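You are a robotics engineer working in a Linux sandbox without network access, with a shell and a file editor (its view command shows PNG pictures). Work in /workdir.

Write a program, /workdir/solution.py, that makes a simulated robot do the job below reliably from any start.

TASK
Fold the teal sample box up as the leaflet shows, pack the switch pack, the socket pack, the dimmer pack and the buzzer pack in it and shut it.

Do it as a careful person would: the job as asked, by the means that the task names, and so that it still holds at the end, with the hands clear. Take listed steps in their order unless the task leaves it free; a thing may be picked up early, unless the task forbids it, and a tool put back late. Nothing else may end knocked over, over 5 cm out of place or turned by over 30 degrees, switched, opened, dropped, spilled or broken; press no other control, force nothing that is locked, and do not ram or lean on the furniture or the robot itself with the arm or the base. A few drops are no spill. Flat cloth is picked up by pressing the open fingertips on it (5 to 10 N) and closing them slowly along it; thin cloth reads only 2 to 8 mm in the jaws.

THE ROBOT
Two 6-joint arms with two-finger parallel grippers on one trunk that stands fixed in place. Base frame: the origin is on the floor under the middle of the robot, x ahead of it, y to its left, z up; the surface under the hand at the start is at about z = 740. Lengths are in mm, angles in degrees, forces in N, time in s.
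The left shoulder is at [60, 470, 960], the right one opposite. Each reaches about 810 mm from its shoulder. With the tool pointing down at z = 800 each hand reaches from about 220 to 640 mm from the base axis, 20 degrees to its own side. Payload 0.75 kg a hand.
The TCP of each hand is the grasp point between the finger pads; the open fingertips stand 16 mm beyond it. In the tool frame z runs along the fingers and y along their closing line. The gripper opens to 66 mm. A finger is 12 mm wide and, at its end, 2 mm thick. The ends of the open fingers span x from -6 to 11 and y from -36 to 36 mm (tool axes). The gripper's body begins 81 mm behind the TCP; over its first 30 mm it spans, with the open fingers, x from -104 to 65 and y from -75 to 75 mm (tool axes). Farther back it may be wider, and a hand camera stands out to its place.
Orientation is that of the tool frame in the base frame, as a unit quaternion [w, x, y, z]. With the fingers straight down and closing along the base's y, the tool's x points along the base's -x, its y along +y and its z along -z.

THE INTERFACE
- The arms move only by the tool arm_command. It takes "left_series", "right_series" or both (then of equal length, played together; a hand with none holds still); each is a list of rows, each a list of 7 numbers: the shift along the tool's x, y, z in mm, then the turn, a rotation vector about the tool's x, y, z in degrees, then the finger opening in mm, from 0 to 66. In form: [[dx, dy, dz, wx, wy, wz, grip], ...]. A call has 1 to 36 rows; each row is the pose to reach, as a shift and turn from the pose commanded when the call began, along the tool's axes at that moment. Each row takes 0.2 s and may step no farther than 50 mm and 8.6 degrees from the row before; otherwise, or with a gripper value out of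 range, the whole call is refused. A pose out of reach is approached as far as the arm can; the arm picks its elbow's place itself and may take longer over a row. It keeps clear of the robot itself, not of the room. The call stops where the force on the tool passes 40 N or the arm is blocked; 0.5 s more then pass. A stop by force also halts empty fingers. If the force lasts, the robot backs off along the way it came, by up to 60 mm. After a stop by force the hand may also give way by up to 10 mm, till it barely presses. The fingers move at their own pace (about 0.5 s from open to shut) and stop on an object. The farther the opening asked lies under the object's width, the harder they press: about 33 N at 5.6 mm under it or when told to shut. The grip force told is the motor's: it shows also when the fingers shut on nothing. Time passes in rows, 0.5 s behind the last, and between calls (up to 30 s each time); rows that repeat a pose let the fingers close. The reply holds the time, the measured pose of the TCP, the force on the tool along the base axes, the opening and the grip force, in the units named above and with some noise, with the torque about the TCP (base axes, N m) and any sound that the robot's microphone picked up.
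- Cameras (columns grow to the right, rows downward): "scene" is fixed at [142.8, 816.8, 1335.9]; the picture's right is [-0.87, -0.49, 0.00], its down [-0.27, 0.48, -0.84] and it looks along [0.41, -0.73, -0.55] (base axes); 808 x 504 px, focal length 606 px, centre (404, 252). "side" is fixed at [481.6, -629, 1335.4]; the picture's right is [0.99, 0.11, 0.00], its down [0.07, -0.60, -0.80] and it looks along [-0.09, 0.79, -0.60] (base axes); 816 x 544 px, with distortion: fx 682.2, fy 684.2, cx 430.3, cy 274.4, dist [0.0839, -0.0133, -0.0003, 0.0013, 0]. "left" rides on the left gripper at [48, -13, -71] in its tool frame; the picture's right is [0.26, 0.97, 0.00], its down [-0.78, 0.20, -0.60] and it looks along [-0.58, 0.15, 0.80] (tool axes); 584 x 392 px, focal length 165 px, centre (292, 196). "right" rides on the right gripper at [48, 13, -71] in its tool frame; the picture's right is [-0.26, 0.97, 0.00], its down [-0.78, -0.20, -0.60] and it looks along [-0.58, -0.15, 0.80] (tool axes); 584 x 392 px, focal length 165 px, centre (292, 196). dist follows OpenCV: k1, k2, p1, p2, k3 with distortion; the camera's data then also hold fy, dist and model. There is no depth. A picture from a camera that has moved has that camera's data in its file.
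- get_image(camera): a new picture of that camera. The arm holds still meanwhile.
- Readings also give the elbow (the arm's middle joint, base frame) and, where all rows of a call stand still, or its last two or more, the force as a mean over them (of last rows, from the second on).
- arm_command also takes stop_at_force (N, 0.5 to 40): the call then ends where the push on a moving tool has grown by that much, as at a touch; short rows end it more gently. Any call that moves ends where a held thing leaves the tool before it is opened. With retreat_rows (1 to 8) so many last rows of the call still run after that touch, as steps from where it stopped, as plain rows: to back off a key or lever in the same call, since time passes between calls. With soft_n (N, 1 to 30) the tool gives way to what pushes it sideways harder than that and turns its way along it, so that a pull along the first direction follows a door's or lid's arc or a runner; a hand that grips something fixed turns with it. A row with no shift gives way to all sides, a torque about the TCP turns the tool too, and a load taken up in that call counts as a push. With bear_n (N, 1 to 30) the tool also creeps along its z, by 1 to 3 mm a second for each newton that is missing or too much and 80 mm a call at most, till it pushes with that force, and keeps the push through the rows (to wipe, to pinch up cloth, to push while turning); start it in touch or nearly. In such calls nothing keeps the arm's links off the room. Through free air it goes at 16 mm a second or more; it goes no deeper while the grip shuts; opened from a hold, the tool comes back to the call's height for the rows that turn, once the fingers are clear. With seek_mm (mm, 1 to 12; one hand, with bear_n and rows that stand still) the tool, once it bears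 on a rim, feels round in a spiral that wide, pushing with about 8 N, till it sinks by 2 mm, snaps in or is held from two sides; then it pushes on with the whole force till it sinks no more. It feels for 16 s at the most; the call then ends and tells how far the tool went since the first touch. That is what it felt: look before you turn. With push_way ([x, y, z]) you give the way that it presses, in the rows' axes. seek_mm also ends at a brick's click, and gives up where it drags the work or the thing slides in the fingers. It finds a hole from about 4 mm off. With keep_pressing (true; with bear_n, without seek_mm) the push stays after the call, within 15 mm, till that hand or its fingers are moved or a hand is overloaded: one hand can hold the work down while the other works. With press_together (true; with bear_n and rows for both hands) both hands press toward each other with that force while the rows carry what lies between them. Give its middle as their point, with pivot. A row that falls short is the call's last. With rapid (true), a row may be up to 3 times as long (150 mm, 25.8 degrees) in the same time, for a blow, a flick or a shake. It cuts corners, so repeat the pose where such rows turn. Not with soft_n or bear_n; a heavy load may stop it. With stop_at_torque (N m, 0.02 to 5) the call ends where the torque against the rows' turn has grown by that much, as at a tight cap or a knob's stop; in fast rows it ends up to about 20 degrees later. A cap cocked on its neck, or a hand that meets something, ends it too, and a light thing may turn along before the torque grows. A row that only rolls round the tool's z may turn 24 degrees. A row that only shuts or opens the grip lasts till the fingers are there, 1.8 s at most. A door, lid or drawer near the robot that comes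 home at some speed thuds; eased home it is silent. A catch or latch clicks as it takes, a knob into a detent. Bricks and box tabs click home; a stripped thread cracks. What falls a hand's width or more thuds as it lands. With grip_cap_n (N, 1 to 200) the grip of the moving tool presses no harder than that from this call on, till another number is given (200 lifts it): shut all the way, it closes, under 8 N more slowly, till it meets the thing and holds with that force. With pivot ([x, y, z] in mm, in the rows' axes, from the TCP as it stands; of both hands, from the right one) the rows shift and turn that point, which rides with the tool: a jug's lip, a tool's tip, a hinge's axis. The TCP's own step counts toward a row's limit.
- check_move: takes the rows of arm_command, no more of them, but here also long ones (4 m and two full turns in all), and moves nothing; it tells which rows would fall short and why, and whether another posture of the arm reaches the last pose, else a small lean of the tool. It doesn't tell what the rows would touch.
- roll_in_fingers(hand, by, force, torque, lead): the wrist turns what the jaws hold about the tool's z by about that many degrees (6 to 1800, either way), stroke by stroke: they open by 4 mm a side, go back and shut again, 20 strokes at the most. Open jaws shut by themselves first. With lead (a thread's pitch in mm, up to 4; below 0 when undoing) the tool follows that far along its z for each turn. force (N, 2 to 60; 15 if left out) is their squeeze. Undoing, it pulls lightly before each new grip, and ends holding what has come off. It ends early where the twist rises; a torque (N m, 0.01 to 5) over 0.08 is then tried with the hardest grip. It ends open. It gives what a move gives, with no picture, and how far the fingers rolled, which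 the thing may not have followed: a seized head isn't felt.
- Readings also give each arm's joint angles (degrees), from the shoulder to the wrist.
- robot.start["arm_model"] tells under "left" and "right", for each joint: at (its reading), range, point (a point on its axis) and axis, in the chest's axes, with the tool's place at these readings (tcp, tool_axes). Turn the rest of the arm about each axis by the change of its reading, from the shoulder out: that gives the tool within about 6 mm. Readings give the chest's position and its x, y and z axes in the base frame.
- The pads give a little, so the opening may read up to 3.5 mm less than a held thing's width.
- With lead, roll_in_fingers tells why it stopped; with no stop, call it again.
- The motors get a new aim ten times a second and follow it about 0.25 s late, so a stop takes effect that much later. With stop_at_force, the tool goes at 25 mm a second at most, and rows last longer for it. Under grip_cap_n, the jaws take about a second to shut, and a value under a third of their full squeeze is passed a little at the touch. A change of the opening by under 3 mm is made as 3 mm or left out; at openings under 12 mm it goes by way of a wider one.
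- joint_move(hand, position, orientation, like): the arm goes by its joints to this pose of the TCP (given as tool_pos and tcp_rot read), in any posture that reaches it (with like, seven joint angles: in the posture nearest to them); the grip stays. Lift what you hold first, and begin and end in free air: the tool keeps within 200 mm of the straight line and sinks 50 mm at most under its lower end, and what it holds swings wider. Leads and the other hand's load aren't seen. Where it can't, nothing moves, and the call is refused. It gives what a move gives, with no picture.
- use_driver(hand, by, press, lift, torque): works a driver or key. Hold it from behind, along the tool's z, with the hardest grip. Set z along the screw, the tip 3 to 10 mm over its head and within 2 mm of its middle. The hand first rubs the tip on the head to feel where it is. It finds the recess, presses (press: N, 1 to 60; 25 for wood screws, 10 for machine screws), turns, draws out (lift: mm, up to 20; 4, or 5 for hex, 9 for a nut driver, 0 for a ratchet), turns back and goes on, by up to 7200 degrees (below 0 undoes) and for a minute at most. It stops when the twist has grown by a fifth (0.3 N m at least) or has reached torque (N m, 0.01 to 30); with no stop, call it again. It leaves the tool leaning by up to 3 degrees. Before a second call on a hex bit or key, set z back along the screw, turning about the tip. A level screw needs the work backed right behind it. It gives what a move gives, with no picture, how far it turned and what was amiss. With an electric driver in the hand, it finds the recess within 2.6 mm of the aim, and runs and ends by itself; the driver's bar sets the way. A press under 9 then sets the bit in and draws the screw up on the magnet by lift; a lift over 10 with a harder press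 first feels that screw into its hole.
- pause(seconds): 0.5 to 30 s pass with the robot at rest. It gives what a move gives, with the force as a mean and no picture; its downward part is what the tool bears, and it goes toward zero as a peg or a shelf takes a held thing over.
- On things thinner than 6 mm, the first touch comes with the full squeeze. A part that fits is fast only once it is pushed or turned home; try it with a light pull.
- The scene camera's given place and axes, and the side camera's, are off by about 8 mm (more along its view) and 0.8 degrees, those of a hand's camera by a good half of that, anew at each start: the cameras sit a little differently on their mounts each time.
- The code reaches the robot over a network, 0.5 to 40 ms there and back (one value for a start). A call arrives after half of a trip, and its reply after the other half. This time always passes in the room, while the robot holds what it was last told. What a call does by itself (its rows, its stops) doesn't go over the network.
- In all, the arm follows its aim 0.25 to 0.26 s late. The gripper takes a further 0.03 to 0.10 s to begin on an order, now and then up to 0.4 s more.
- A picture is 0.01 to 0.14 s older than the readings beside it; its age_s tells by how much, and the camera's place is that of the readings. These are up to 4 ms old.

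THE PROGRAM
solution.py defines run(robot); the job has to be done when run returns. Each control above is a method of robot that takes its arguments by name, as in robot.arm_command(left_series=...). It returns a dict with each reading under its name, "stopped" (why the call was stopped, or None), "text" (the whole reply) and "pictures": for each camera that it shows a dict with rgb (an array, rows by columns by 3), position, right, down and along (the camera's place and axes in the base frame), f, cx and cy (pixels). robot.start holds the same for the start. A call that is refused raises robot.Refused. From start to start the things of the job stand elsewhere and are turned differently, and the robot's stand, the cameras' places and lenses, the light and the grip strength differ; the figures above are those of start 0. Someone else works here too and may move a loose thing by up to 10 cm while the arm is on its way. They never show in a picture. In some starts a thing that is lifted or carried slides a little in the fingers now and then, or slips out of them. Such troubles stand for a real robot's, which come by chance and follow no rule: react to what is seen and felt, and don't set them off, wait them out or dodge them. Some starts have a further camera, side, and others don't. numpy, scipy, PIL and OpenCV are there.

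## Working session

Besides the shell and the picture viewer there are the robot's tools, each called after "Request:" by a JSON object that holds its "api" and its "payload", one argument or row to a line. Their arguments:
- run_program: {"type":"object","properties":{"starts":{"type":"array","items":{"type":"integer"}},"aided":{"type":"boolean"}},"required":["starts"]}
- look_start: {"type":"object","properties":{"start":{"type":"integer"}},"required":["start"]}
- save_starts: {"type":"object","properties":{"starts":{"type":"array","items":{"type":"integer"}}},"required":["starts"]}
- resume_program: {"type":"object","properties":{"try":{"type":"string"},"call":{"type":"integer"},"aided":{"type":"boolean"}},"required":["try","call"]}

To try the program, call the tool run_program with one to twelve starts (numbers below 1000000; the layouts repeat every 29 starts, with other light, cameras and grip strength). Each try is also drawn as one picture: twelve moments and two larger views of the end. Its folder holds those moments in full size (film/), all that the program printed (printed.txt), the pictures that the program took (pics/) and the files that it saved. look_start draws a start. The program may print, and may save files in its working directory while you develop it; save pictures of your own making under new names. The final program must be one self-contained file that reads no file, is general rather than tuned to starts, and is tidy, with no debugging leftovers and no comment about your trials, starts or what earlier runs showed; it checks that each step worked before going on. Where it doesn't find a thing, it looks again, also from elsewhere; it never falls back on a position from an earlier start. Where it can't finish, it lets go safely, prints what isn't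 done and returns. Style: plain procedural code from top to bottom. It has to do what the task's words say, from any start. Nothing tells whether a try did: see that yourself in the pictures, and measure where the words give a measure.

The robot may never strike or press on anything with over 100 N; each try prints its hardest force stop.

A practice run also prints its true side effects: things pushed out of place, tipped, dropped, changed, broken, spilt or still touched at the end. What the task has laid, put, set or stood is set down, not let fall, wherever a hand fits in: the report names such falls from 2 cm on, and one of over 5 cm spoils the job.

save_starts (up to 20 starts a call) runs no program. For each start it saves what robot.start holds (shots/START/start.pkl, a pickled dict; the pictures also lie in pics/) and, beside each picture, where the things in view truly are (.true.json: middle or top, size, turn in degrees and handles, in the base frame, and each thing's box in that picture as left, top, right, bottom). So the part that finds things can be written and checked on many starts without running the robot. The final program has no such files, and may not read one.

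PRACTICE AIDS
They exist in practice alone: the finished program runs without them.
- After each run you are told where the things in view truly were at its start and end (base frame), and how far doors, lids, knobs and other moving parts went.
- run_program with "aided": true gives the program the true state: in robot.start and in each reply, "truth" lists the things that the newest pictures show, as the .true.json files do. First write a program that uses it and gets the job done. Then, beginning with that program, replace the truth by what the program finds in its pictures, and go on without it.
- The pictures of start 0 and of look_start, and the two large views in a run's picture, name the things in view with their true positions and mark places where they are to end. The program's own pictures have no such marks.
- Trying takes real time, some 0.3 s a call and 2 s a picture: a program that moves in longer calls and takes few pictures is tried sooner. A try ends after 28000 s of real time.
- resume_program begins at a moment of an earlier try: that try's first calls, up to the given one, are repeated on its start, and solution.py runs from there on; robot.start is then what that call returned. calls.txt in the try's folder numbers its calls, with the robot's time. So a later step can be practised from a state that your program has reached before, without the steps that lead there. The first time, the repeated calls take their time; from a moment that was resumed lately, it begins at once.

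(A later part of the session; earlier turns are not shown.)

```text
truly, parts that move: teal sample box left side turns from 90 (shut) to 0 (open) degrees: -0 at the start, -0 to 139.1 on the way, 89.3 at the end; teal sample box left front ear turns from 90 (shut) to 0 (open) degrees: -0 at the start, -8.6 to 153 on the way, 89.6 at the end; teal sample box left back ear turns from 90 (shut) to 0 (open) degrees: 0 at the start, -8.5 to 160.2 on the way, 89.5 at the end; teal sample box inner wall turns from 90 (shut) to 0 (open) degrees: -0 at the start, -0 to 131.8 on the way, 88.8 at the end; teal sample box front wall turns from 90 (shut) to 0 (open) degrees: -0 at the start, -5.7 to 90.9 on the way, 89.4 at the end; teal sample box wall top turns from 90 (shut) to 0 (open) degrees: -0 at the start, -0.2 to 90.9 on the way, 90.3 at the end; teal sample box back wall turns from 90 (shut) to 0 (open) degrees: -0 at the start, -0.9 to 90.6 on the way, 88.1 at the end; teal sample box left lid wing turns from 90 (shut) to 0 (open) degrees: 0 at the start, 0 to 172 on the way, 90.8 at the end

start 1018: the program ran to its end; ended at 892 s after 531 calls; force stops 2, the hardest at 41 N; side effects: none; picture: runs/067_start1018/film.png
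truly, at the start (base frame, mm): teal sample box middle [336.0, 114.0, 741.0], turned 71.0 degrees; switch pack middle [441.0, -99.0, 755.0], turned -171.0 degrees; teal sample box inside top [335.0, 115.0, 743.0], turned 71.0 degrees; socket pack middle [588.0, -69.0, 755.0], turned -77.0 degrees; dimmer pack middle [621.0, -182.0, 755.0], turned 55.0 degrees; buzzer pack middle [629.0, 58.0, 755.0], turned 75.0 degrees; teal sample box right side middle [371.0, 218.0, 741.0], turned to -0.0 degrees (shut 90.0, open 0.0); teal sample box right front ear middle [461.0, 187.0, 741.0], turned to -0.0 degrees (shut 90.0, open 0.0); leaflet middle [527.0, 352.0, 873.0], turned -36.0 degrees; teal sample box right back ear middle [283.0, 247.0, 741.0], turned to 0.0 degrees (shut 90.0, open 0.0); teal sample box front wall middle [426.0, 84.0, 741.0], turned to -0.0 degrees (shut 90.0, open 0.0); teal sample box wall top middle [453.0, 75.0, 741.0], turned to -0.0 degrees (shut 90.0, open 0.0); teal sample box back wall middle [247.0, 144.0, 741.0], turned to -0.0 degrees (shut 90.0, open 0.0); teal sample box inner wall middle [479.0, 66.0, 741.0], turned to -0.0 degrees (shut 90.0, open 0.0); teal sample box left side middle [301.0, 11.0, 741.0], turned to -0.0 degrees (shut 90.0, open 0.0); teal sample box right lid wing middle [191.0, 267.0, 741.0], turned to 0.0 degrees (shut 90.0, open 0.0)
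truly, at the end (base frame, mm): teal sample box middle [337.0, 7.0, 781.0], turned -15.0 degrees; switch pack middle [540.0, -233.0, 755.0], turned -180.0 degrees; teal sample box inside top [338.0, 9.0, 782.0], turned -15.0 degrees; socket pack middle [588.0, -69.0, 755.0], turned -77.0 degrees; dimmer pack middle [621.0, -182.0, 755.0], turned 55.0 degrees; buzzer pack middle [629.0, 58.0, 755.0], turned 75.0 degrees; leaflet middle [527.0, 352.0, 873.0], turned -36.0 degrees; teal sample box lid flap middle [402.0, 253.0, 742.0], turned to 0.2 degrees (shut 90.0, open 0.0); teal sample box left lid wing middle [287.0, 199.0, 742.0], turned to 0.2 degrees (shut 90.0, open 0.0); teal sample box lid middle [381.0, 171.0, 742.0], turned to -0.1 degrees (shut 90.0, open 0.0); teal sample box left back ear middle [301.0, 88.0, 763.0], turned to 86.4 degrees (shut 90.0, open 0.0); teal sample box front wall middle [326.0, -34.0, 842.0], turned to 89.5 degrees (shut 90.0, open 0.0); teal sample box left side middle [259.0, 42.0, 802.0], turned to 89.3 degrees (shut 90.0, open 0.0); teal sample box inner wall middle [328.0, -28.0, 839.0], turned to 98.4 degrees (shut 90.0, open 0.0); teal sample box right lid wing middle [477.0, 149.0, 742.0], turned to 0.1 degrees (shut 90.0, open 0.0); teal sample box wall top middle [331.0, -17.0, 861.0], turned to 80.7 degrees (shut 90.0, open 0.0)
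truly, parts that move: teal sample box right side turns from 90 (shut) to 0 (open) degrees: -0 at the start, -0 to 141.5 on the way, 89.3 at the end; teal sample box right front ear turns from 90 (shut) to 0 (open) degrees: -0 at the start, -13.3 to 147.7 on the way, 89.6 at the end; teal sample box right back ear turns from 90 (shut) to 0 (open) degrees: 0 at the start, -13.3 to 156 on the way, 87.3 at the end; teal sample box front wall turns from 90 (shut) to 0 (open) degrees: -0 at the start, -8.8 to 90.6 on the way, 89.5 at the end; teal sample box wall top turns from 90 (shut) to 0 (open) degrees: -0 at the start, -0.2 to 90 on the way, 80.7 at the end; teal sample box back wall turns from 90 (shut) to 0 (open) degrees: -0 at the start, -10.9 to 90.6 on the way, 35.3 at the end; teal sample box inner wall turns from 90 (shut) to 0 (open) degrees: -0 at the start, -0 to 127.2 on the way, 98.4 at the end; teal sample box left side turns from 90 (shut) to 0 (open) degrees: -0 at the start, -0 to 141.5 on the way, 89.3 at the end
Stopped: the box cannot be made out. Not done: fold the lid's wings and flap; put the switch pack in; put the socket pack in; put the dimmer pack in; put the buzzer pack in; shut the lid.

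start 1019: the program ran to its end; ended at 1355 s after 839 calls; force stops 1, the hardest at 40 N; side effects: none; picture: runs/067_start1019/film.png
truly, at the start (base frame, mm): teal sample box middle [367.0, 97.0, 741.0], turned -29.0 degrees; switch pack middle [255.0, -189.0, 755.0], turned 59.0 degrees; teal sample box inside top [368.0, 98.0, 743.0], turned -29.0 degrees; socket pack middle [567.0, -92.0, 755.0], turned -30.0 degrees; dimmer pack middle [454.0, -104.0, 755.0], turned 127.0 degrees; buzzer pack middle [438.0, -244.0, 755.0], turned 99.0 degrees; teal sample box front wall middle [322.0, 14.0, 741.0], turned to -0.0 degrees (shut 90.0, open 0.0); teal sample box wall top middle [308.0, -11.0, 741.0], turned to -0.0 degrees (shut 90.0, open 0.0); teal sample box left side middle [272.0, 149.0, 741.0], turned to -0.0 degrees (shut 90.0, open 0.0); teal sample box left front ear middle [226.0, 66.0, 741.0], turned to -0.0 degrees (shut 90.0, open 0.0); teal sample box inner wall middle [295.0, -35.0, 741.0], turned to -0.0 degrees (shut 90.0, open 0.0); teal sample box right side middle [463.0, 44.0, 741.0], turned to -0.0 degrees (shut 90.0, open 0.0); teal sample box back wall middle [413.0, 179.0, 741.0], turned to -0.0 degrees (shut 90.0, open 0.0); teal sample box right front ear middle [417.0, -39.0, 741.0], turned to -0.0 degrees (shut 90.0, open 0.0); teal sample box left back ear middle [317.0, 231.0, 741.0], turned to 0.0 degrees (shut 90.0, open 0.0); teal sample box right back ear middle [508.0, 126.0, 741.0], turned to 0.0 degrees (shut 90.0, open 0.0)
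truly, at the end (base frame, mm): teal sample box middle [346.0, 32.0, 741.0], turned -15.0 degrees; switch pack middle [378.0, 1.0, 758.0], turned -14.0 degrees; teal sample box inside top [347.0, 34.0, 743.0], turned -15.0 degrees; socket pack middle [308.0, 21.0, 758.0], turned -14.0 degrees; dimmer pack middle [317.0, 77.0, 758.0], turned 165.0 degrees; buzzer pack middle [386.0, 55.0, 758.0], turned 166.0 degrees; teal sample box left back ear middle [309.0, 110.0, 767.0], turned to 89.6 degrees (shut 90.0, open 0.0); teal sample box back wall middle [364.0, 99.0, 767.0], turned to 89.9 degrees (shut 90.0, open 0.0); teal sample box left lid wing middle [271.0, 54.0, 771.0], turned to 93.3 degrees (shut 90.0, open 0.0); teal sample box right back ear middle [418.0, 81.0, 767.0], turned to 89.6 degrees (shut 90.0, open 0.0); teal sample box left side middle [265.0, 54.0, 767.0], turned to 89.3 degrees (shut 90.0, open 0.0); teal sample box lid middle [348.0, 37.0, 790.0], turned to 91.3 degrees (shut 90.0, open 0.0); teal sample box wall top middle [329.0, -32.0, 792.0], turned to 88.3 degrees (shut 90.0, open 0.0); teal sample box front wall middle [329.0, -35.0, 767.0], turned to 89.4 degrees (shut 90.0, open 0.0); teal sample box right front ear middle [383.0, -46.0, 767.0], turned to 89.6 degrees (shut 90.0, open 0.0); teal sample box inner wall middle [330.0, -28.0, 767.0], turned to 90.9 degrees (shut 90.0, open 0.0)
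truly, parts that move: teal sample box front wall turns from 90 (shut) to 0 (open) degrees: -0 at the start, -3.9 to 91.3 on the way, 89.4 at the end; teal sample box wall top turns from 90 (shut) to 0 (open) degrees: -0 at the start, -0.2 to 89.1 on the way, 88.3 at the end; teal sample box left side turns from 90 (shut) to 0 (open) degrees: -0 at the start, -0 to 139.7 on the way, 89.3 at the end; teal sample box left front ear turns from 90 (shut) to 0 (open) degrees: -0 at the start, -9.6 to 156.2 on the way, 89.6 at the end; teal sample box inner wall turns from 90 (shut) to 0 (open) degrees: -0 at the start, -0 to 125.9 on the way, 90.9 at the end; teal sample box right side turns from 90 (shut) to 0 (open) degrees: -0 at the start, -0 to 143.8 on the way, 89.3 at the end; teal sample box back wall turns from 90 (shut) to 0 (open) degrees: -0 at the start, -3 to 90.5 on the way, 89.9 at the end; teal sample box right front ear turns from 90 (shut) to 0 (open) degrees: -0 at the start, -19.8 to 150.7 on the way, 89.6 at the end

start 1020: the program ran to its end; ended at 1204 s after 771 calls; force stops 0; side effects: none; picture: runs/067_start1020/film.png
truly, at the start (base frame, mm): teal sample box middle [436.0, 237.0, 741.0], turned -8.0 degrees; switch pack middle [529.0, -136.0, 755.0], turned 66.0 degrees; teal sample box inside top [436.0, 238.0, 743.0], turned -8.0 degrees; socket pack middle [390.0, -95.0, 755.0], turned 142.0 degrees; dimmer pack middle [362.0, -213.0, 755.0], turned -118.0 degrees; buzzer pack middle [455.0, -179.0, 755.0], turned -106.0 degrees; teal sample box left front ear middle [314.0, 159.0, 741.0], turned to -0.0 degrees (shut 90.0, open 0.0); teal sample box front wall middle [422.0, 143.0, 741.0], turned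 to -0.0 degrees (shut 90.0, open 0.0); teal sample box wall top middle [418.0, 115.0, 741.0], turned to -0.0 degrees (shut 90.0, open 0.0); teal sample box left side middle [328.0, 253.0, 741.0], turned to -0.0 degrees (shut 90.0, open 0.0); teal sample box inner wall middle [414.0, 88.0, 741.0], turned to -0.0 degrees (shut 90.0, open 0.0); teal sample box left back ear middle [342.0, 345.0, 741.0], turned to 0.0 degrees (shut 90.0, open 0.0); teal sample box right front ear middle [530.0, 127.0, 741.0], turned to -0.0 degrees (shut 90.0, open 0.0); teal sample box back wall middle [450.0, 330.0, 741.0], turned to -0.0 degrees (shut 90.0, open 0.0); teal sample box right side middle [544.0, 221.0, 741.0], turned to -0.0 degrees (shut 90.0, open 0.0); teal sample box right back ear middle [557.0, 314.0, 741.0], turned to 0.0 degrees (shut 90.0, open 0.0)
truly, at the end (base frame, mm): teal sample box middle [381.0, 113.0, 741.0], turned -2.0 degrees; switch pack middle [344.0, 92.0, 758.0], turned 178.0 degrees; teal sample box inside top [381.0, 115.0, 743.0], turned -2.0 degrees; socket pack middle [420.0, 148.0, 758.0], turned 177.0 degrees; dimmer pack middle [347.0, 149.0, 758.0], turned -2.0 degrees; buzzer pack middle [415.0, 96.0, 758.0], turned -2.0 degrees; teal sample box left back ear middle [327.0, 181.0, 767.0], turned to 89.6 degrees (shut 90.0, open 0.0); teal sample box back wall middle [383.0, 182.0, 767.0], turned to 89.9 degrees (shut 90.0, open 0.0); teal sample box right back ear middle [439.0, 177.0, 767.0], turned to 89.6 degrees (shut 90.0, open 0.0); teal sample box lid middle [382.0, 118.0, 788.0], turned to 93.0 degrees (shut 90.0, open 0.0); teal sample box left lid wing middle [304.0, 118.0, 769.0], turned to 95.5 degrees (shut 90.0, open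 0.0); teal sample box left side middle [297.0, 116.0, 767.0], turned to 89.5 degrees (shut 90.0, open 0.0); teal sample box right lid wing middle [459.0, 114.0, 769.0], turned to 96.8 degrees (shut 90.0, open 0.0); teal sample box right side middle [466.0, 111.0, 767.0], turned to 89.5 degrees (shut 90.0, open 0.0); teal sample box wall top middle [379.0, 47.0, 792.0], turned to 89.3 degrees (shut 90.0, open 0.0); teal sample box left front ear middle [325.0, 49.0, 767.0], turned to 89.6 degrees (shut 90.0, open 0.0)
truly, parts that move: teal sample box left front ear turns from 90 (shut) to 0 (open) degrees: -0 at the start, -13.5 to 151.3 on the way, 89.6 at the end; teal sample box front wall turns from 90 (shut) to 0 (open) degrees: -0 at the start, -15.4 to 91.6 on the way, 89.4 at the end; teal sample box wall top turns from 90 (shut) to 0 (open) degrees: -0 at the start, -0.2 to 90.8 on the way, 89.3 at the end; teal sample box left side turns from 90 (shut) to 0 (open) degrees: -0 at the start, -0 to 141.6 on the way, 89.5 at the end; teal sample box inner wall turns from 90 (shut) to 0 (open) degrees: -0 at the start, -0 to 120.6 on the way, 89.9 at the end; teal sample box left back ear turns from 90 (shut) to 0 (open) degrees: 0 at the start, -13.4 to 157.8 on the way, 89.6 at the end; teal sample box right front ear turns from 90 (shut) to 0 (open) degrees: -0 at the start, -14.8 to 155.1 on the way, 89.6 at the end; teal sample box back wall turns from 90 (shut) to 0 (open) degrees: -0 at the start, -1.1 to 90.6 on the way, 89.9 at the end

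start 1021: the program ran to its end; ended at 1280 s after 819 calls; force stops 5, the hardest at 55 N; side effects: none; picture: runs/067_start1021/film.png
truly, at the start (base frame, mm): teal sample box middle [391.0, 158.0, 741.0], turned -6.0 degrees; switch pack middle [304.0, -107.0, 755.0], turned -132.0 degrees; teal sample box inside top [391.0, 160.0, 743.0], turned -6.0 degrees; socket pack middle [544.0, -120.0, 755.0], turned -177.0 degrees; dimmer pack middle [444.0, -75.0, 755.0], turned 42.0 degrees; buzzer pack middle [485.0, -195.0, 755.0], turned -10.0 degrees; teal sample box left side middle [283.0, 170.0, 741.0], turned to -0.0 degrees (shut 90.0, open 0.0); teal sample box left front ear middle [272.0, 76.0, 741.0], turned to -0.0 degrees (shut 90.0, open 0.0); teal sample box front wall middle [381.0, 65.0, 741.0], turned to -0.0 degrees (shut 90.0, open 0.0); teal sample box left back ear middle [293.0, 263.0, 741.0], turned to 0.0 degrees (shut 90.0, open 0.0); teal sample box wall top middle [378.0, 36.0, 741.0], turned to -0.0 degrees (shut 90.0, open 0.0); teal sample box back wall middle [402.0, 252.0, 741.0], turned to -0.0 degrees (shut 90.0, open 0.0); teal sample box inner wall middle [375.0, 9.0, 741.0], turned to -0.0 degrees (shut 90.0, open 0.0); teal sample box right side middle [500.0, 146.0, 741.0], turned to -0.0 degrees (shut 90.0, open 0.0); teal sample box right front ear middle [489.0, 52.0, 741.0], turned to -0.0 degrees (shut 90.0, open 0.0); teal sample box left lid wing middle [314.0, 354.0, 741.0], turned to 0.0 degrees (shut 90.0, open 0.0)
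truly, at the end (base frame, mm): teal sample box middle [336.0, 73.0, 741.0], turned 0.0 degrees; switch pack middle [295.0, 54.0, 758.0], turned 179.0 degrees; teal sample box inside top [336.0, 74.0, 743.0], turned 0.0 degrees; socket pack middle [367.0, 53.0, 758.0], turned 180.0 degrees; dimmer pack middle [300.0, 105.0, 758.0], turned 0.0 degrees; buzzer pack middle [370.0, 106.0, 758.0], turned 0.0 degrees; teal sample box back wall middle [336.0, 142.0, 767.0], turned to 90.0 degrees (shut 90.0, open 0.0); teal sample box left back ear middle [279.0, 139.0, 767.0], turned to 89.6 degrees (shut 90.0, open 0.0); teal sample box right back ear middle [392.0, 139.0, 767.0], turned to 89.6 degrees (shut 90.0, open 0.0); teal sample box lid middle [336.0, 78.0, 790.0], turned to 91.3 degrees (shut 90.0, open 0.0); teal sample box left lid wing middle [257.0, 75.0, 771.0], turned to 94.2 degrees (shut 90.0, open 0.0); teal sample box left side middle [251.0, 73.0, 767.0], turned to 89.3 degrees (shut 90.0, open 0.0); teal sample box right lid wing middle [413.0, 75.0, 771.0], turned to 97.3 degrees (shut 90.0, open 0.0); teal sample box right side middle [420.0, 73.0, 767.0], turned to 89.3 degrees (shut 90.0, open 0.0); teal sample box wall top middle [336.0, 7.0, 792.0], turned to 88.7 degrees (shut 90.0, open 0.0); teal sample box lid flap middle [336.0, 14.0, 768.0], turned to 88.9 degrees (shut 90.0, open 0.0)
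truly, parts that move: teal sample box left side turns from 90 (shut) to 0 (open) degrees: -0 at the start, -0 to 141.1 on the way, 89.3 at the end; teal sample box left front ear turns from 90 (shut) to 0 (open) degrees: -0 at the start, -12.6 to 149.6 on the way, 89.6 at the end; teal sample box front wall turns from 90 (shut) to 0 (open) degrees: -0 at the start, -12.6 to 91.3 on the way, 89.4 at the end; teal sample box left back ear turns from 90 (shut) to 0 (open) degrees: 0 at the start, -12.6 to 157.4 on the way, 89.6 at the end; teal sample box wall top turns from 90 (shut) to 0 (open) degrees: -0 at the start, -0.3 to 90 on the way, 88.7 at the end; teal sample box back wall turns from 90 (shut) to 0 (open) degrees: -0 at the start, -1.4 to 90.6 on the way, 90 at the end; teal sample box inner wall turns from 90 (shut) to 0 (open) degrees: -0 at the start, -0 to 125.7 on the way, 90.5 at the end; teal sample box right side turns from 90 (shut) to 0 (open) degrees: -0 at the start, -0 to 142.6 on the way, 89.3 at the end

start 1022: the program ran to its end; ended at 1146 s after 721 calls; force stops 0; side effects: none; picture: runs/067_start1022/film.png
truly, at the start (base frame, mm): teal sample box middle [381.0, 102.0, 741.0], turned 11.0 degrees; switch pack middle [435.0, -199.0, 755.0], turned -145.0 degrees; teal sample box inside top [380.0, 104.0, 743.0], turned 11.0 degrees; socket pack middle [555.0, -286.0, 755.0], turned 17.0 degrees; dimmer pack middle [507.0, -76.0, 755.0], turned 6.0 degrees; buzzer pack middle [379.0, -278.0, 755.0], turned -180.0 degrees; teal sample box left side middle [274.0, 81.0, 741.0], turned to -0.0 degrees (shut 90.0, open 0.0); teal sample box left front ear middle [292.0, -12.0, 741.0], turned to -0.0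 degrees (shut 90.0, open 0.0); teal sample box inner wall middle [410.0, -46.0, 741.0], turned to -0.0 degrees (shut 90.0, open 0.0); teal sample box left back ear middle [256.0, 173.0, 741.0], turned to 0.0 degrees (shut 90.0, open 0.0); teal sample box front wall middle [399.0, 10.0, 741.0], turned to -0.0 degrees (shut 90.0, open 0.0); teal sample box wall top middle [405.0, -18.0, 741.0], turned to -0.0 degrees (shut 90.0, open 0.0); teal sample box back wall middle [362.0, 195.0, 741.0], turned to -0.0 degrees (shut 90.0, open 0.0); teal sample box left lid wing middle [248.0, 266.0, 741.0], turned to 0.0 degrees (shut 90.0, open 0.0); teal sample box right side middle [488.0, 123.0, 741.0], turned to -0.0 degrees (shut 90.0, open 0.0); teal sample box right front ear middle [506.0, 30.0, 741.0], turned to -0.0 degrees (shut 90.0, open 0.0)
truly, at the end (base frame, mm): teal sample box middle [384.0, 129.0, 741.0], turned 4.0 degrees; switch pack middle [353.0, 108.0, 758.0], turned -175.0 degrees; teal sample box inside top [384.0, 131.0, 743.0], turned 4.0 degrees; socket pack middle [287.0, -86.0, 755.0], turned 57.0 degrees; dimmer pack middle [507.0, -76.0, 755.0], turned 6.0 degrees; buzzer pack middle [379.0, -278.0, 755.0], turned -180.0 degrees; teal sample box lid flap middle [369.0, 351.0, 853.0], turned to 58.6 degrees (shut 90.0, open 0.0); teal sample box left lid wing middle [295.0, 284.0, 817.0], turned to 94.5 degrees (shut 90.0, open 0.0); teal sample box lid middle [373.0, 296.0, 800.0], turned to -0.5 degrees (shut 90.0, open 0.0); teal sample box right lid wing middle [450.0, 294.0, 817.0], turned to 97.3 degrees (shut 90.0, open 0.0); teal sample box left back ear middle [323.0, 192.0, 767.0], turned to 86.9 degrees (shut 90.0, open 0.0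); teal sample box back wall middle [378.0, 219.0, 754.0], turned to 31.0 degrees (shut 90.0, open 0.0); teal sample box right back ear middle [435.0, 201.0, 767.0], turned to 84.6 degrees (shut 90.0, open 0.0); teal sample box left side middle [299.0, 123.0, 767.0], turned to 89.1 degrees (shut 90.0, open 0.0); teal sample box right side middle [468.0, 134.0, 767.0], turned to 89.2 degrees (shut 90.0, open 0.0); teal sample box wall top middle [388.0, 63.0, 792.0], turned to 88.5 degrees (shut 90.0, open 0.0)
truly, parts that move: teal sample box left side turns from 90 (shut) to 0 (open) degrees: -0 at the start, -0 to 140.6 on the way, 89.1 at the end; teal sample box left front ear turns from 90 (shut) to 0 (open) degrees: -0 at the start, -13.3 to 150.3 on the way, 89.6 at the end; teal sample box inner wall turns from 90 (shut) to 0 (open) degrees: -0 at the start, -0 to 126.4 on the way, 90.7 at the end; teal sample box left back ear turns from 90 (shut) to 0 (open) degrees: 0 at the start, -13.2 to 155.7 on the way, 86.9 at the end; teal sample box front wall turns from 90 (shut) to 0 (open) degrees: -0 at the start, -8 to 90.6 on the way, 89.4 at the end; teal sample box wall top turns from 90 (shut) to 0 (open) degrees: -0 at the start, -1 to 89.8 on the way, 88.5 at the end; teal sample box back wall turns from 90 (shut) to 0 (open) degrees: -0 at the start, -3.2 to 90.6 on the way, 31 at the end; teal sample box left lid wing turns from 90 (shut) to 0 (open) degrees: 0 at the start, 0 to 172 on the way, 94.5 at the end
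Stopped: the socket pack cannot be found. Not done: put the socket pack in; put the dimmer pack in; put the buzzer pack in; shut the lid.

start 1023: the program ran to its end; ended at 230 s after 141 calls; force stops 2, the hardest at 40 N; side effects: none; picture: runs/067_start1023/film.png
truly, at the start (base frame, mm): teal sample box middle [431.0, 108.0, 741.0], turned -23.0 degrees; switch pack middle [339.0, -170.0, 755.0], turned -98.0 degrees; teal sample box inside top [431.0, 110.0, 743.0], turned -23.0 degrees; socket pack middle [478.0, -188.0, 755.0], turned -71.0 degrees; dimmer pack middle [412.0, -114.0, 755.0], turned 178.0 degrees; buzzer pack middle [600.0, -104.0, 755.0], turned -136.0 degrees; teal sample box left side middle [330.0, 151.0, 741.0], turned to -0.0 degrees (shut 90.0, open 0.0); teal sample box left front ear middle [293.0, 63.0, 741.0], turned to -0.0 degrees (shut 90.0, open 0.0); teal sample box left back ear middle [367.0, 237.0, 741.0], turned to 0.0 degrees (shut 90.0, open 0.0); teal sample box front wall middle [394.0, 21.0, 741.0], turned to -0.0 degrees (shut 90.0, open 0.0); teal sample box back wall middle [467.0, 195.0, 741.0], turned to -0.0 degrees (shut 90.0, open 0.0); teal sample box inner wall middle [372.0, -30.0, 741.0], turned to -0.0 degrees (shut 90.0, open 0.0); teal sample box wall top middle [383.0, -5.0, 741.0], turned to -0.0 degrees (shut 90.0, open 0.0); teal sample box left lid wing middle [413.0, 318.0, 741.0], turned to 0.0 degrees (shut 90.0, open 0.0); teal sample box right front ear middle [494.0, -22.0, 741.0], turned to -0.0 degrees (shut 90.0, open 0.0); teal sample box right side middle [531.0, 66.0, 741.0], turned to -0.0 degrees (shut 90.0, open 0.0)
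truly, at the end (base frame, mm): teal sample box middle [481.0, 87.0, 742.0], turned -18.0 degrees; switch pack middle [339.0, -170.0, 755.0], turned -98.0 degrees; teal sample box inside top [481.0, 89.0, 743.0], turned -18.0 degrees; socket pack middle [478.0, -188.0, 755.0], turned -71.0 degrees; dimmer pack middle [412.0, -114.0, 755.0], turned 178.0 degrees; buzzer pack middle [600.0, -104.0, 755.0], turned -136.0 degrees; teal sample box left back ear middle [411.0, 209.0, 756.0], turned to -0.4 degrees (shut 90.0, open 0.0); teal sample box left lid wing middle [446.0, 295.0, 742.0], turned to 0.1 degrees (shut 90.0, open 0.0); teal sample box left side middle [381.0, 120.0, 756.0], turned to 34.6 degrees (shut 90.0, open 0.0); teal sample box lid middle [538.0, 261.0, 741.0], turned to -0.0 degrees (shut 90.0, open 0.0); teal sample box lid flap middle [565.0, 341.0, 741.0], turned to 0.0 degrees (shut 90.0, open 0.0); teal sample box back wall middle [510.0, 177.0, 742.0], turned to -0.0 degrees (shut 90.0, open 0.0); teal sample box left front ear middle [351.0, 30.0, 756.0], turned to -0.4 degrees (shut 90.0, open 0.0); teal sample box inner wall middle [433.0, -56.0, 742.0], turned to 0.0 degrees (shut 90.0, open 0.0); teal sample box right lid wing middle [633.0, 233.0, 742.0], turned to 0.1 degrees (shut 90.0, open 0.0); teal sample box wall top middle [442.0, -29.0, 742.0], turned to 0.0 degrees (shut 90.0, open 0.0)
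truly, parts that move: teal sample box left side turns from 90 (shut) to 0 (open) degrees: -0 at the start, -0 to 129.9 on the way, 34.6 at the end; teal sample box left front ear turns from 90 (shut) to 0 (open) degrees: -0 at the start, -0.4 to -0 on the way, -0.4 at the end; teal sample box left back ear turns from 90 (shut) to 0 (open) degrees: 0 at the start, -0.4 to 0 on the way, -0.4 at the end; teal sample box front wall turns from 90 (shut) to 0 (open) degrees: -0 at the start, -0 to 0.2 on the way, -0 at the end; teal sample box back wall turns from 90 (shut) to 0 (open) degrees: -0 at the start, -0 to -0 on the way, -0 at the end; teal sample box inner wall turns from 90 (shut) to 0 (open) degrees: -0 at the start, -0 to -0 on the way, 0 at the end; teal sample box wall top turns from 90 (shut) to 0 (open) degrees: -0 at the start, -0 to -0 on the way, 0 at the end; teal sample box left lid wing turns from 90 (shut) to 0 (open) degrees: 0 at the start, 0 to 0.1 on the way, 0.1 at the end
Stopped: no hand reaches the box for the left side. Not done: fold the sides up; turn the left front ear in; turn the right front ear in; turn the left back ear in; turn the right back ear in; roll the front wall over; fold the back wall up; fold the lid's wings and flap; put the switch pack in; put the socket pack in; put the dimmer pack in; put the buzzer pack in; shut the lid.

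start 1024: the program ran to its end; ended at 1222 s after 770 calls; force stops 3, the hardest at 40 N; side effects: none; picture: runs/067_start1024/film.png
truly, at the start (base frame, mm): teal sample box middle [494.0, 318.0, 741.0], turned 178.0 degrees; switch pack middle [457.0, -37.0, 755.0], turned -46.0 degrees; teal sample box inside top [494.0, 316.0, 743.0], turned 178.0 degrees; socket pack middle [640.0, -75.0, 755.0], turned 27.0 degrees; dimmer pack middle [366.0, -108.0, 755.0], turned -159.0 degrees; buzzer pack middle [349.0, -202.0, 755.0], turned -120.0 degrees; teal sample box right side middle [385.0, 322.0, 741.0], turned to -0.0 degrees (shut 90.0, open 0.0); teal sample box back wall middle [490.0, 224.0, 741.0], turned to -0.0 degrees (shut 90.0, open 0.0); teal sample box right back ear middle [382.0, 229.0, 741.0], turned to 0.0 degrees (shut 90.0, open 0.0); teal sample box front wall middle [498.0, 412.0, 741.0], turned to -0.0 degrees (shut 90.0, open 0.0); teal sample box right front ear middle [389.0, 417.0, 741.0], turned to -0.0 degrees (shut 90.0, open 0.0); teal sample box wall top middle [500.0, 440.0, 741.0], turned to -0.0 degrees (shut 90.0, open 0.0); teal sample box left side middle [603.0, 313.0, 741.0], turned to -0.0 degrees (shut 90.0, open 0.0); teal sample box lid flap middle [483.0, 50.0, 741.0], turned to 0.0 degrees (shut 90.0, open 0.0); teal sample box lid middle [487.0, 135.0, 741.0], turned to -0.0 degrees (shut 90.0, open 0.0); teal sample box left back ear middle [599.0, 219.0, 741.0], turned to 0.0 degrees (shut 90.0, open 0.0)
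truly, at the end (base frame, mm): teal sample box middle [441.0, 172.0, 741.0], turned 12.0 degrees; switch pack middle [468.0, 213.0, 758.0], turned 11.0 degrees; teal sample box inside top [441.0, 174.0, 743.0], turned 12.0 degrees; socket pack middle [405.0, 150.0, 758.0], turned 13.0 degrees; dimmer pack middle [478.0, 165.0, 758.0], turned -169.0 degrees; buzzer pack middle [402.0, 201.0, 758.0], turned 11.0 degrees; teal sample box left back ear middle [373.0, 226.0, 767.0], turned to 89.6 degrees (shut 90.0, open 0.0); teal sample box back wall middle [427.0, 240.0, 767.0], turned to 89.7 degrees (shut 90.0, open 0.0); teal sample box left lid wing middle [362.0, 159.0, 771.0], turned to 87.8 degrees (shut 90.0, open 0.0); teal sample box lid middle [440.0, 178.0, 790.0], turned to 91.5 degrees (shut 90.0, open 0.0); teal sample box left side middle [359.0, 155.0, 767.0], turned to 89.3 degrees (shut 90.0, open 0.0); teal sample box right back ear middle [483.0, 248.0, 767.0], turned to 89.6 degrees (shut 90.0, open 0.0); teal sample box right lid wing middle [516.0, 191.0, 772.0], turned to 97.8 degrees (shut 90.0, open 0.0); teal sample box wall top middle [455.0, 108.0, 792.0], turned to 88.1 degrees (shut 90.0, open 0.0); teal sample box left front ear middle [401.0, 97.0, 767.0], turned to 89.6 degrees (shut 90.0, open 0.0); teal sample box right side middle [524.0, 189.0, 767.0], turned to 89.3 degrees (shut 90.0, open 0.0)
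truly, parts that move: teal sample box right side turns from 90 (shut) to 0 (open) degrees: -0 at the start, -0 to 139.7 on the way, 89.3 at the end; teal sample box back wall turns from 90 (shut) to 0 (open) degrees: -0 at the start, -2.6 to 90.6 on the way, 89.7 at the end; teal sample box right back ear turns from 90 (shut) to 0 (open) degrees: 0 at the start, -10.5 to 158.1 on the way, 89.6 at the end; teal sample box front wall turns from 90 (shut) to 0 (open) degrees: -0 at the start, -10.3 to 90.6 on the way, 89.4 at the end; teal sample box right front ear turns from 90 (shut) to 0 (open) degrees: -0 at the start, -10.5 to 156.9 on the way, 89.6 at the end; teal sample box wall top turns from 90 (shut) to 0 (open) degrees: -0 at the start, -0.2 to 89.2 on the way, 88.1 at the end; teal sample box left side turns from 90 (shut) to 0 (open) degrees: -0 at the start, -0 to 143.5 on the way, 89.3 at the end; teal sample box lid flap turns from 90 (shut) to 0 (open) degrees: 0 at the start, 0 to 118.7 on the way, 88.6 at the end

start 1025: the program ran to its end; ended at 1132 s after 745 calls; force stops 1, the hardest at 40 N; side effects: none; picture: runs/067_start1025/film.png
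truly, at the start (base frame, mm): teal sample box middle [442.0, 204.0, 741.0], turned 2.0 degrees; switch pack middle [366.0, -226.0, 755.0], turned -60.0 degrees; teal sample box inside top [442.0, 205.0, 743.0], turned 2.0 degrees; socket pack middle [544.0, -164.0, 755.0], turned -43.0 degrees; dimmer pack middle [375.0, -101.0, 755.0], turned 14.0 degrees; buzzer pack middle [626.0, -233.0, 755.0], turned 63.0 degrees; teal sample box left front ear middle [336.0, 106.0, 741.0], turned to -0.0 degrees (shut 90.0, open 0.0); teal sample box left side middle [333.0, 201.0, 741.0], turned to -0.0 degrees (shut 90.0, open 0.0); teal sample box front wall middle [445.0, 109.0, 741.0], turned to -0.0 degrees (shut 90.0, open 0.0); teal sample box wall top middle [446.0, 81.0, 741.0], turned to -0.0 degrees (shut 90.0, open 0.0); teal sample box inner wall middle [446.0, 53.0, 741.0], turned to -0.0 degrees (shut 90.0, open 0.0); teal sample box left back ear middle [331.0, 294.0, 741.0], turned to 0.0 degrees (shut 90.0, open 0.0); teal sample box right front ear middle [554.0, 112.0, 741.0], turned to -0.0 degrees (shut 90.0, open 0.0); teal sample box back wall middle [440.0, 298.0, 741.0], turned to -0.0 degrees (shut 90.0, open 0.0); teal sample box right side middle [552.0, 206.0, 741.0], turned to -0.0 degrees (shut 90.0, open 0.0); teal sample box left lid wing middle [339.0, 387.0, 741.0], turned to 0.0 degrees (shut 90.0, open 0.0)
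truly, at the end (base frame, mm): teal sample box middle [390.0, 105.0, 741.0], turned -1.0 degrees; switch pack middle [347.0, 85.0, 758.0], turned 8.0 degrees; teal sample box inside top [390.0, 107.0, 743.0], turned -1.0 degrees; socket pack middle [354.0, 143.0, 758.0], turned -2.0 degrees; dimmer pack middle [420.0, 86.0, 758.0], turned -2.0 degrees; buzzer pack middle [423.0, 139.0, 758.0], turned 179.0 degrees; teal sample box left back ear middle [335.0, 172.0, 767.0], turned to 89.6 degrees (shut 90.0, open 0.0); teal sample box back wall middle [391.0, 174.0, 767.0], turned to 90.0 degrees (shut 90.0, open 0.0); teal sample box right back ear middle [448.0, 170.0, 767.0], turned to 89.6 degrees (shut 90.0, open 0.0); teal sample box lid middle [390.0, 110.0, 790.0], turned to 91.7 degrees (shut 90.0, open 0.0); teal sample box left lid wing middle [312.0, 109.0, 771.0], turned to 93.6 degrees (shut 90.0, open 0.0); teal sample box left side middle [306.0, 107.0, 767.0], turned to 89.4 degrees (shut 90.0, open 0.0); teal sample box right lid wing middle [468.0, 106.0, 771.0], turned to 96.2 degrees (shut 90.0, open 0.0); teal sample box right side middle [474.0, 103.0, 767.0], turned to 89.4 degrees (shut 90.0, open 0.0); teal sample box wall top middle [389.0, 39.0, 792.0], turned to 89.4 degrees (shut 90.0, open 0.0); teal sample box left front ear middle [334.0, 40.0, 767.0], turned to 89.6 degrees (shut 90.0, open 0.0)
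truly, parts that move: teal sample box left front ear turns from 90 (shut) to 0 (open) degrees: -0 at the start, -13.9 to 149.2 on the way, 89.6 at the end; teal sample box left side turns from 90 (shut) to 0 (open) degrees: -0 at the start, -0 to 141.6 on the way, 89.4 at the end; teal sample box front wall turns from 90 (shut) to 0 (open) degrees: -0 at the start, -0.9 to 91.3 on the way, 89.4 at the end; teal sample box wall top turns from 90 (shut) to 0 (open) degrees: -0 at the start, -0.2 to 90.2 on the way, 89.4 at the end; teal sample box inner wall turns from 90 (shut) to 0 (open) degrees: -0 at the start, -0 to 120.4 on the way, 89.8 at the end; teal sample box left back ear turns from 90 (shut) to 0 (open) degrees: 0 at the start, -13.9 to 158.3 on the way, 89.6 at the end; teal sample box right front ear turns from 90 (shut) to 0 (open) degrees: -0 at the start, -15.1 to 157.3 on the way, 89.6 at the end; teal sample box back wall turns from 90 (shut) to 0 (open) degrees: -0 at the start, -0.9 to 90.6 on the way, 90 at the end

start 1026: the program ran to its end; ended at 1370 s after 952 calls; force stops 3, the hardest at 40 N; side effects: none; picture: runs/067_start1026/film.png
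truly, at the start (base frame, mm): teal sample box middle [396.0, 187.0, 741.0], turned -44.0 degrees; switch pack middle [486.0, -136.0, 755.0], turned 10.0 degrees; teal sample box inside top [397.0, 188.0, 743.0], turned -44.0 degrees; socket pack middle [633.0, -119.0, 755.0], turned -146.0 degrees; dimmer pack middle [498.0, -38.0, 755.0], turned 129.0 degrees; buzzer pack middle [382.0, -122.0, 755.0], turned 162.0 degrees; teal sample box right front ear middle [409.0, 43.0, 741.0], turned to -0.0 degrees (shut 90.0, open 0.0); teal sample box inner wall middle [292.0, 78.0, 741.0], turned to -0.0 degrees (shut 90.0, open 0.0); teal sample box wall top middle [311.0, 98.0, 741.0], turned to -0.0 degrees (shut 90.0, open 0.0); teal sample box front wall middle [331.0, 118.0, 741.0], turned to -0.0 degrees (shut 90.0, open 0.0); teal sample box left front ear middle [251.0, 193.0, 741.0], turned to -0.0 degrees (shut 90.0, open 0.0); teal sample box left side middle [317.0, 262.0, 741.0], turned to -0.0 degrees (shut 90.0, open 0.0); teal sample box right side middle [475.0, 111.0, 741.0], turned to -0.0 degrees (shut 90.0, open 0.0); teal sample box back wall middle [461.0, 255.0, 741.0], turned to -0.0 degrees (shut 90.0, open 0.0); teal sample box left back ear middle [382.0, 330.0, 741.0], turned to 0.0 degrees (shut 90.0, open 0.0); teal sample box right back ear middle [539.0, 179.0, 741.0], turned to 0.0 degrees (shut 90.0, open 0.0)
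truly, at the end (base frame, mm): teal sample box middle [387.0, 125.0, 741.0], turned -5.0 degrees; switch pack middle [346.0, 109.0, 758.0], turned -5.0 degrees; teal sample box inside top [387.0, 127.0, 743.0], turned -5.0 degrees; socket pack middle [353.0, 163.0, 758.0], turned 175.0 degrees; dimmer pack middle [423.0, 157.0, 758.0], turned 174.0 degrees; buzzer pack middle [418.0, 106.0, 758.0], turned 174.0 degrees; teal sample box left back ear middle [337.0, 196.0, 767.0], turned to 89.6 degrees (shut 90.0, open 0.0); teal sample box back wall middle [394.0, 194.0, 767.0], turned to 90.0 degrees (shut 90.0, open 0.0); teal sample box left lid wing middle [308.0, 136.0, 769.0], turned to 87.9 degrees (shut 90.0, open 0.0); teal sample box lid middle [388.0, 130.0, 788.0], turned to 93.0 degrees (shut 90.0, open 0.0); teal sample box left side middle [303.0, 133.0, 767.0], turned to 89.5 degrees (shut 90.0, open 0.0); teal sample box right back ear middle [449.0, 186.0, 767.0], turned to 89.6 degrees (shut 90.0, open 0.0); teal sample box right lid wing middle [464.0, 121.0, 769.0], turned to 97.3 degrees (shut 90.0, open 0.0); teal sample box wall top middle [381.0, 60.0, 792.0], turned to 88.9 degrees (shut 90.0, open 0.0); teal sample box left front ear middle [327.0, 65.0, 767.0], turned to 89.6 degrees (shut 90.0, open 0.0); teal sample box right side middle [471.0, 118.0, 767.0], turned to 89.5 degrees (shut 90.0, open 0.0)
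truly, parts that move: teal sample box right front ear turns from 90 (shut) to 0 (open) degrees: -0 at the start, -15.3 to 148.4 on the way, 89.6 at the end; teal sample box inner wall turns from 90 (shut) to 0 (open) degrees: -0 at the start, -0 to 122.5 on the way, 90.3 at the end; teal sample box wall top turns from 90 (shut) to 0 (open) degrees: -0 at the start, -0.1 to 89.9 on the way, 88.9 at the end; teal sample box front wall turns from 90 (shut) to 0 (open) degrees: -0 at the start, -11.6 to 91.8 on the way, 89.4 at the end; teal sample box left front ear turns from 90 (shut) to 0 (open) degrees: -0 at the start, -12 to 153.3 on the way, 89.6 at the end; teal sample box left side turns from 90 (shut) to 0 (open) degrees: -0 at the start, -0 to 141 on the way, 89.5 at the end; teal sample box right side turns from 90 (shut) to 0 (open) degrees: -0 at the start, -0 to 142.4 on the way, 89.5 at the end; teal sample box back wall turns from 90 (shut) to 0 (open) degrees: -0 at the start, -1.3 to 90.6 on the way, 90 at the end
```

```bash
cd /workdir; ls runs/067_start1023 runs/067_start1023/pics; ls runs/067_start1018/pics | tail -12; ls runs/067_start1022/pics | tail -22; sed -n '1,3p;95,141p' runs/067_start1023/calls.txt | cut -c1-170
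```

```text
runs/067_start1023:
calls.txt
film
film.png
pics
printed.txt
solution.py

runs/067_start1023/pics:
000_left.json
000_left.png
000_right.json
000_right.png
000_scene.json
000_scene.png
000_side.json
000_side.png
004_right.json
004_right.png
007_right.json
007_right.png
010_right.json
010_right.png
012_right.json
012_right.png
015_right.json
015_right.png
018_right.json
018_right.png
023_left.json
023_left.png
026_left.json
026_left.png
030_left.json
030_left.png
033_left.json
033_left.png
036_left.json
036_left.png
039_left.json
039_left.png
043_left.json
043_left.png
055_left.json
055_left.png
071_left.json
071_left.png
084_left.json
084_left.png
100_left.json
100_left.png
117_left.json
117_left.png
135_left.json
135_left.png
152_left.json
152_left.png
168_left.json
168_left.png
571_left.json
571_left.png
572_scene.json
572_scene.png
573_side.json
573_side.png
575_left.json
575_left.png
576_scene.json
576_scene.png
577_side.json
577_side.png
754_left.json
754_left.png
756_left.json
756_left.png
758_left.json
758_left.png
759_scene.json
759_scene.png
760_side.json
760_side.png
762_left.json
762_left.png
764_right.json
764_right.png
766_right.json
766_right.png
768_left.json
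768_left.png
770_left.json
770_left.png
772_left.json
772_left.png
1 15.9 s arm_command
2 18.5 s arm_command
3 18.5 s get_image
95 175.2 s arm_command
96 176.0 s arm_command
97 176.7 s arm_command
98 177.5 s arm_command
99 178.6 s arm_command
100 179.4 s arm_command
101 180.1 s arm_command
102 181.1 s arm_command
103 181.8 s arm_command
104 182.5 s arm_command
105 183.7 s arm_command
106 186.8 s arm_command
107 187.6 s arm_command
108 188.3 s arm_command
109 191.1 s arm_command
110 191.1 s get_image
111 192.4 s arm_command
112 193.2 s arm_command
113 193.9 s arm_command
114 194.7 s arm_command
115 195.4 s arm_command
116 196.6 s arm_command
117 197.3 s arm_command
118 198.1 s arm_command
119 198.8 s arm_command
120 199.6 s arm_command
121 200.7 s arm_command
122 203.7 s arm_command
123 205.1 s arm_command
124 206.4 s arm_command
125 209.3 s arm_command
126 209.4 s get_image
127 210.8 s arm_command
128 211.5 s arm_command
129 212.3 s arm_command
130 213.4 s arm_command
131 214.2 s arm_command
132 214.9 s arm_command
133 215.7 s arm_command
134 216.4 s arm_command
135 217.2 s arm_command
136 218.3 s arm_command
137 221.8 s arm_command
138 224.6 s arm_command
139 226.5 s arm_command
140 226.6 s get_image
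141 229.8 s arm_command
```

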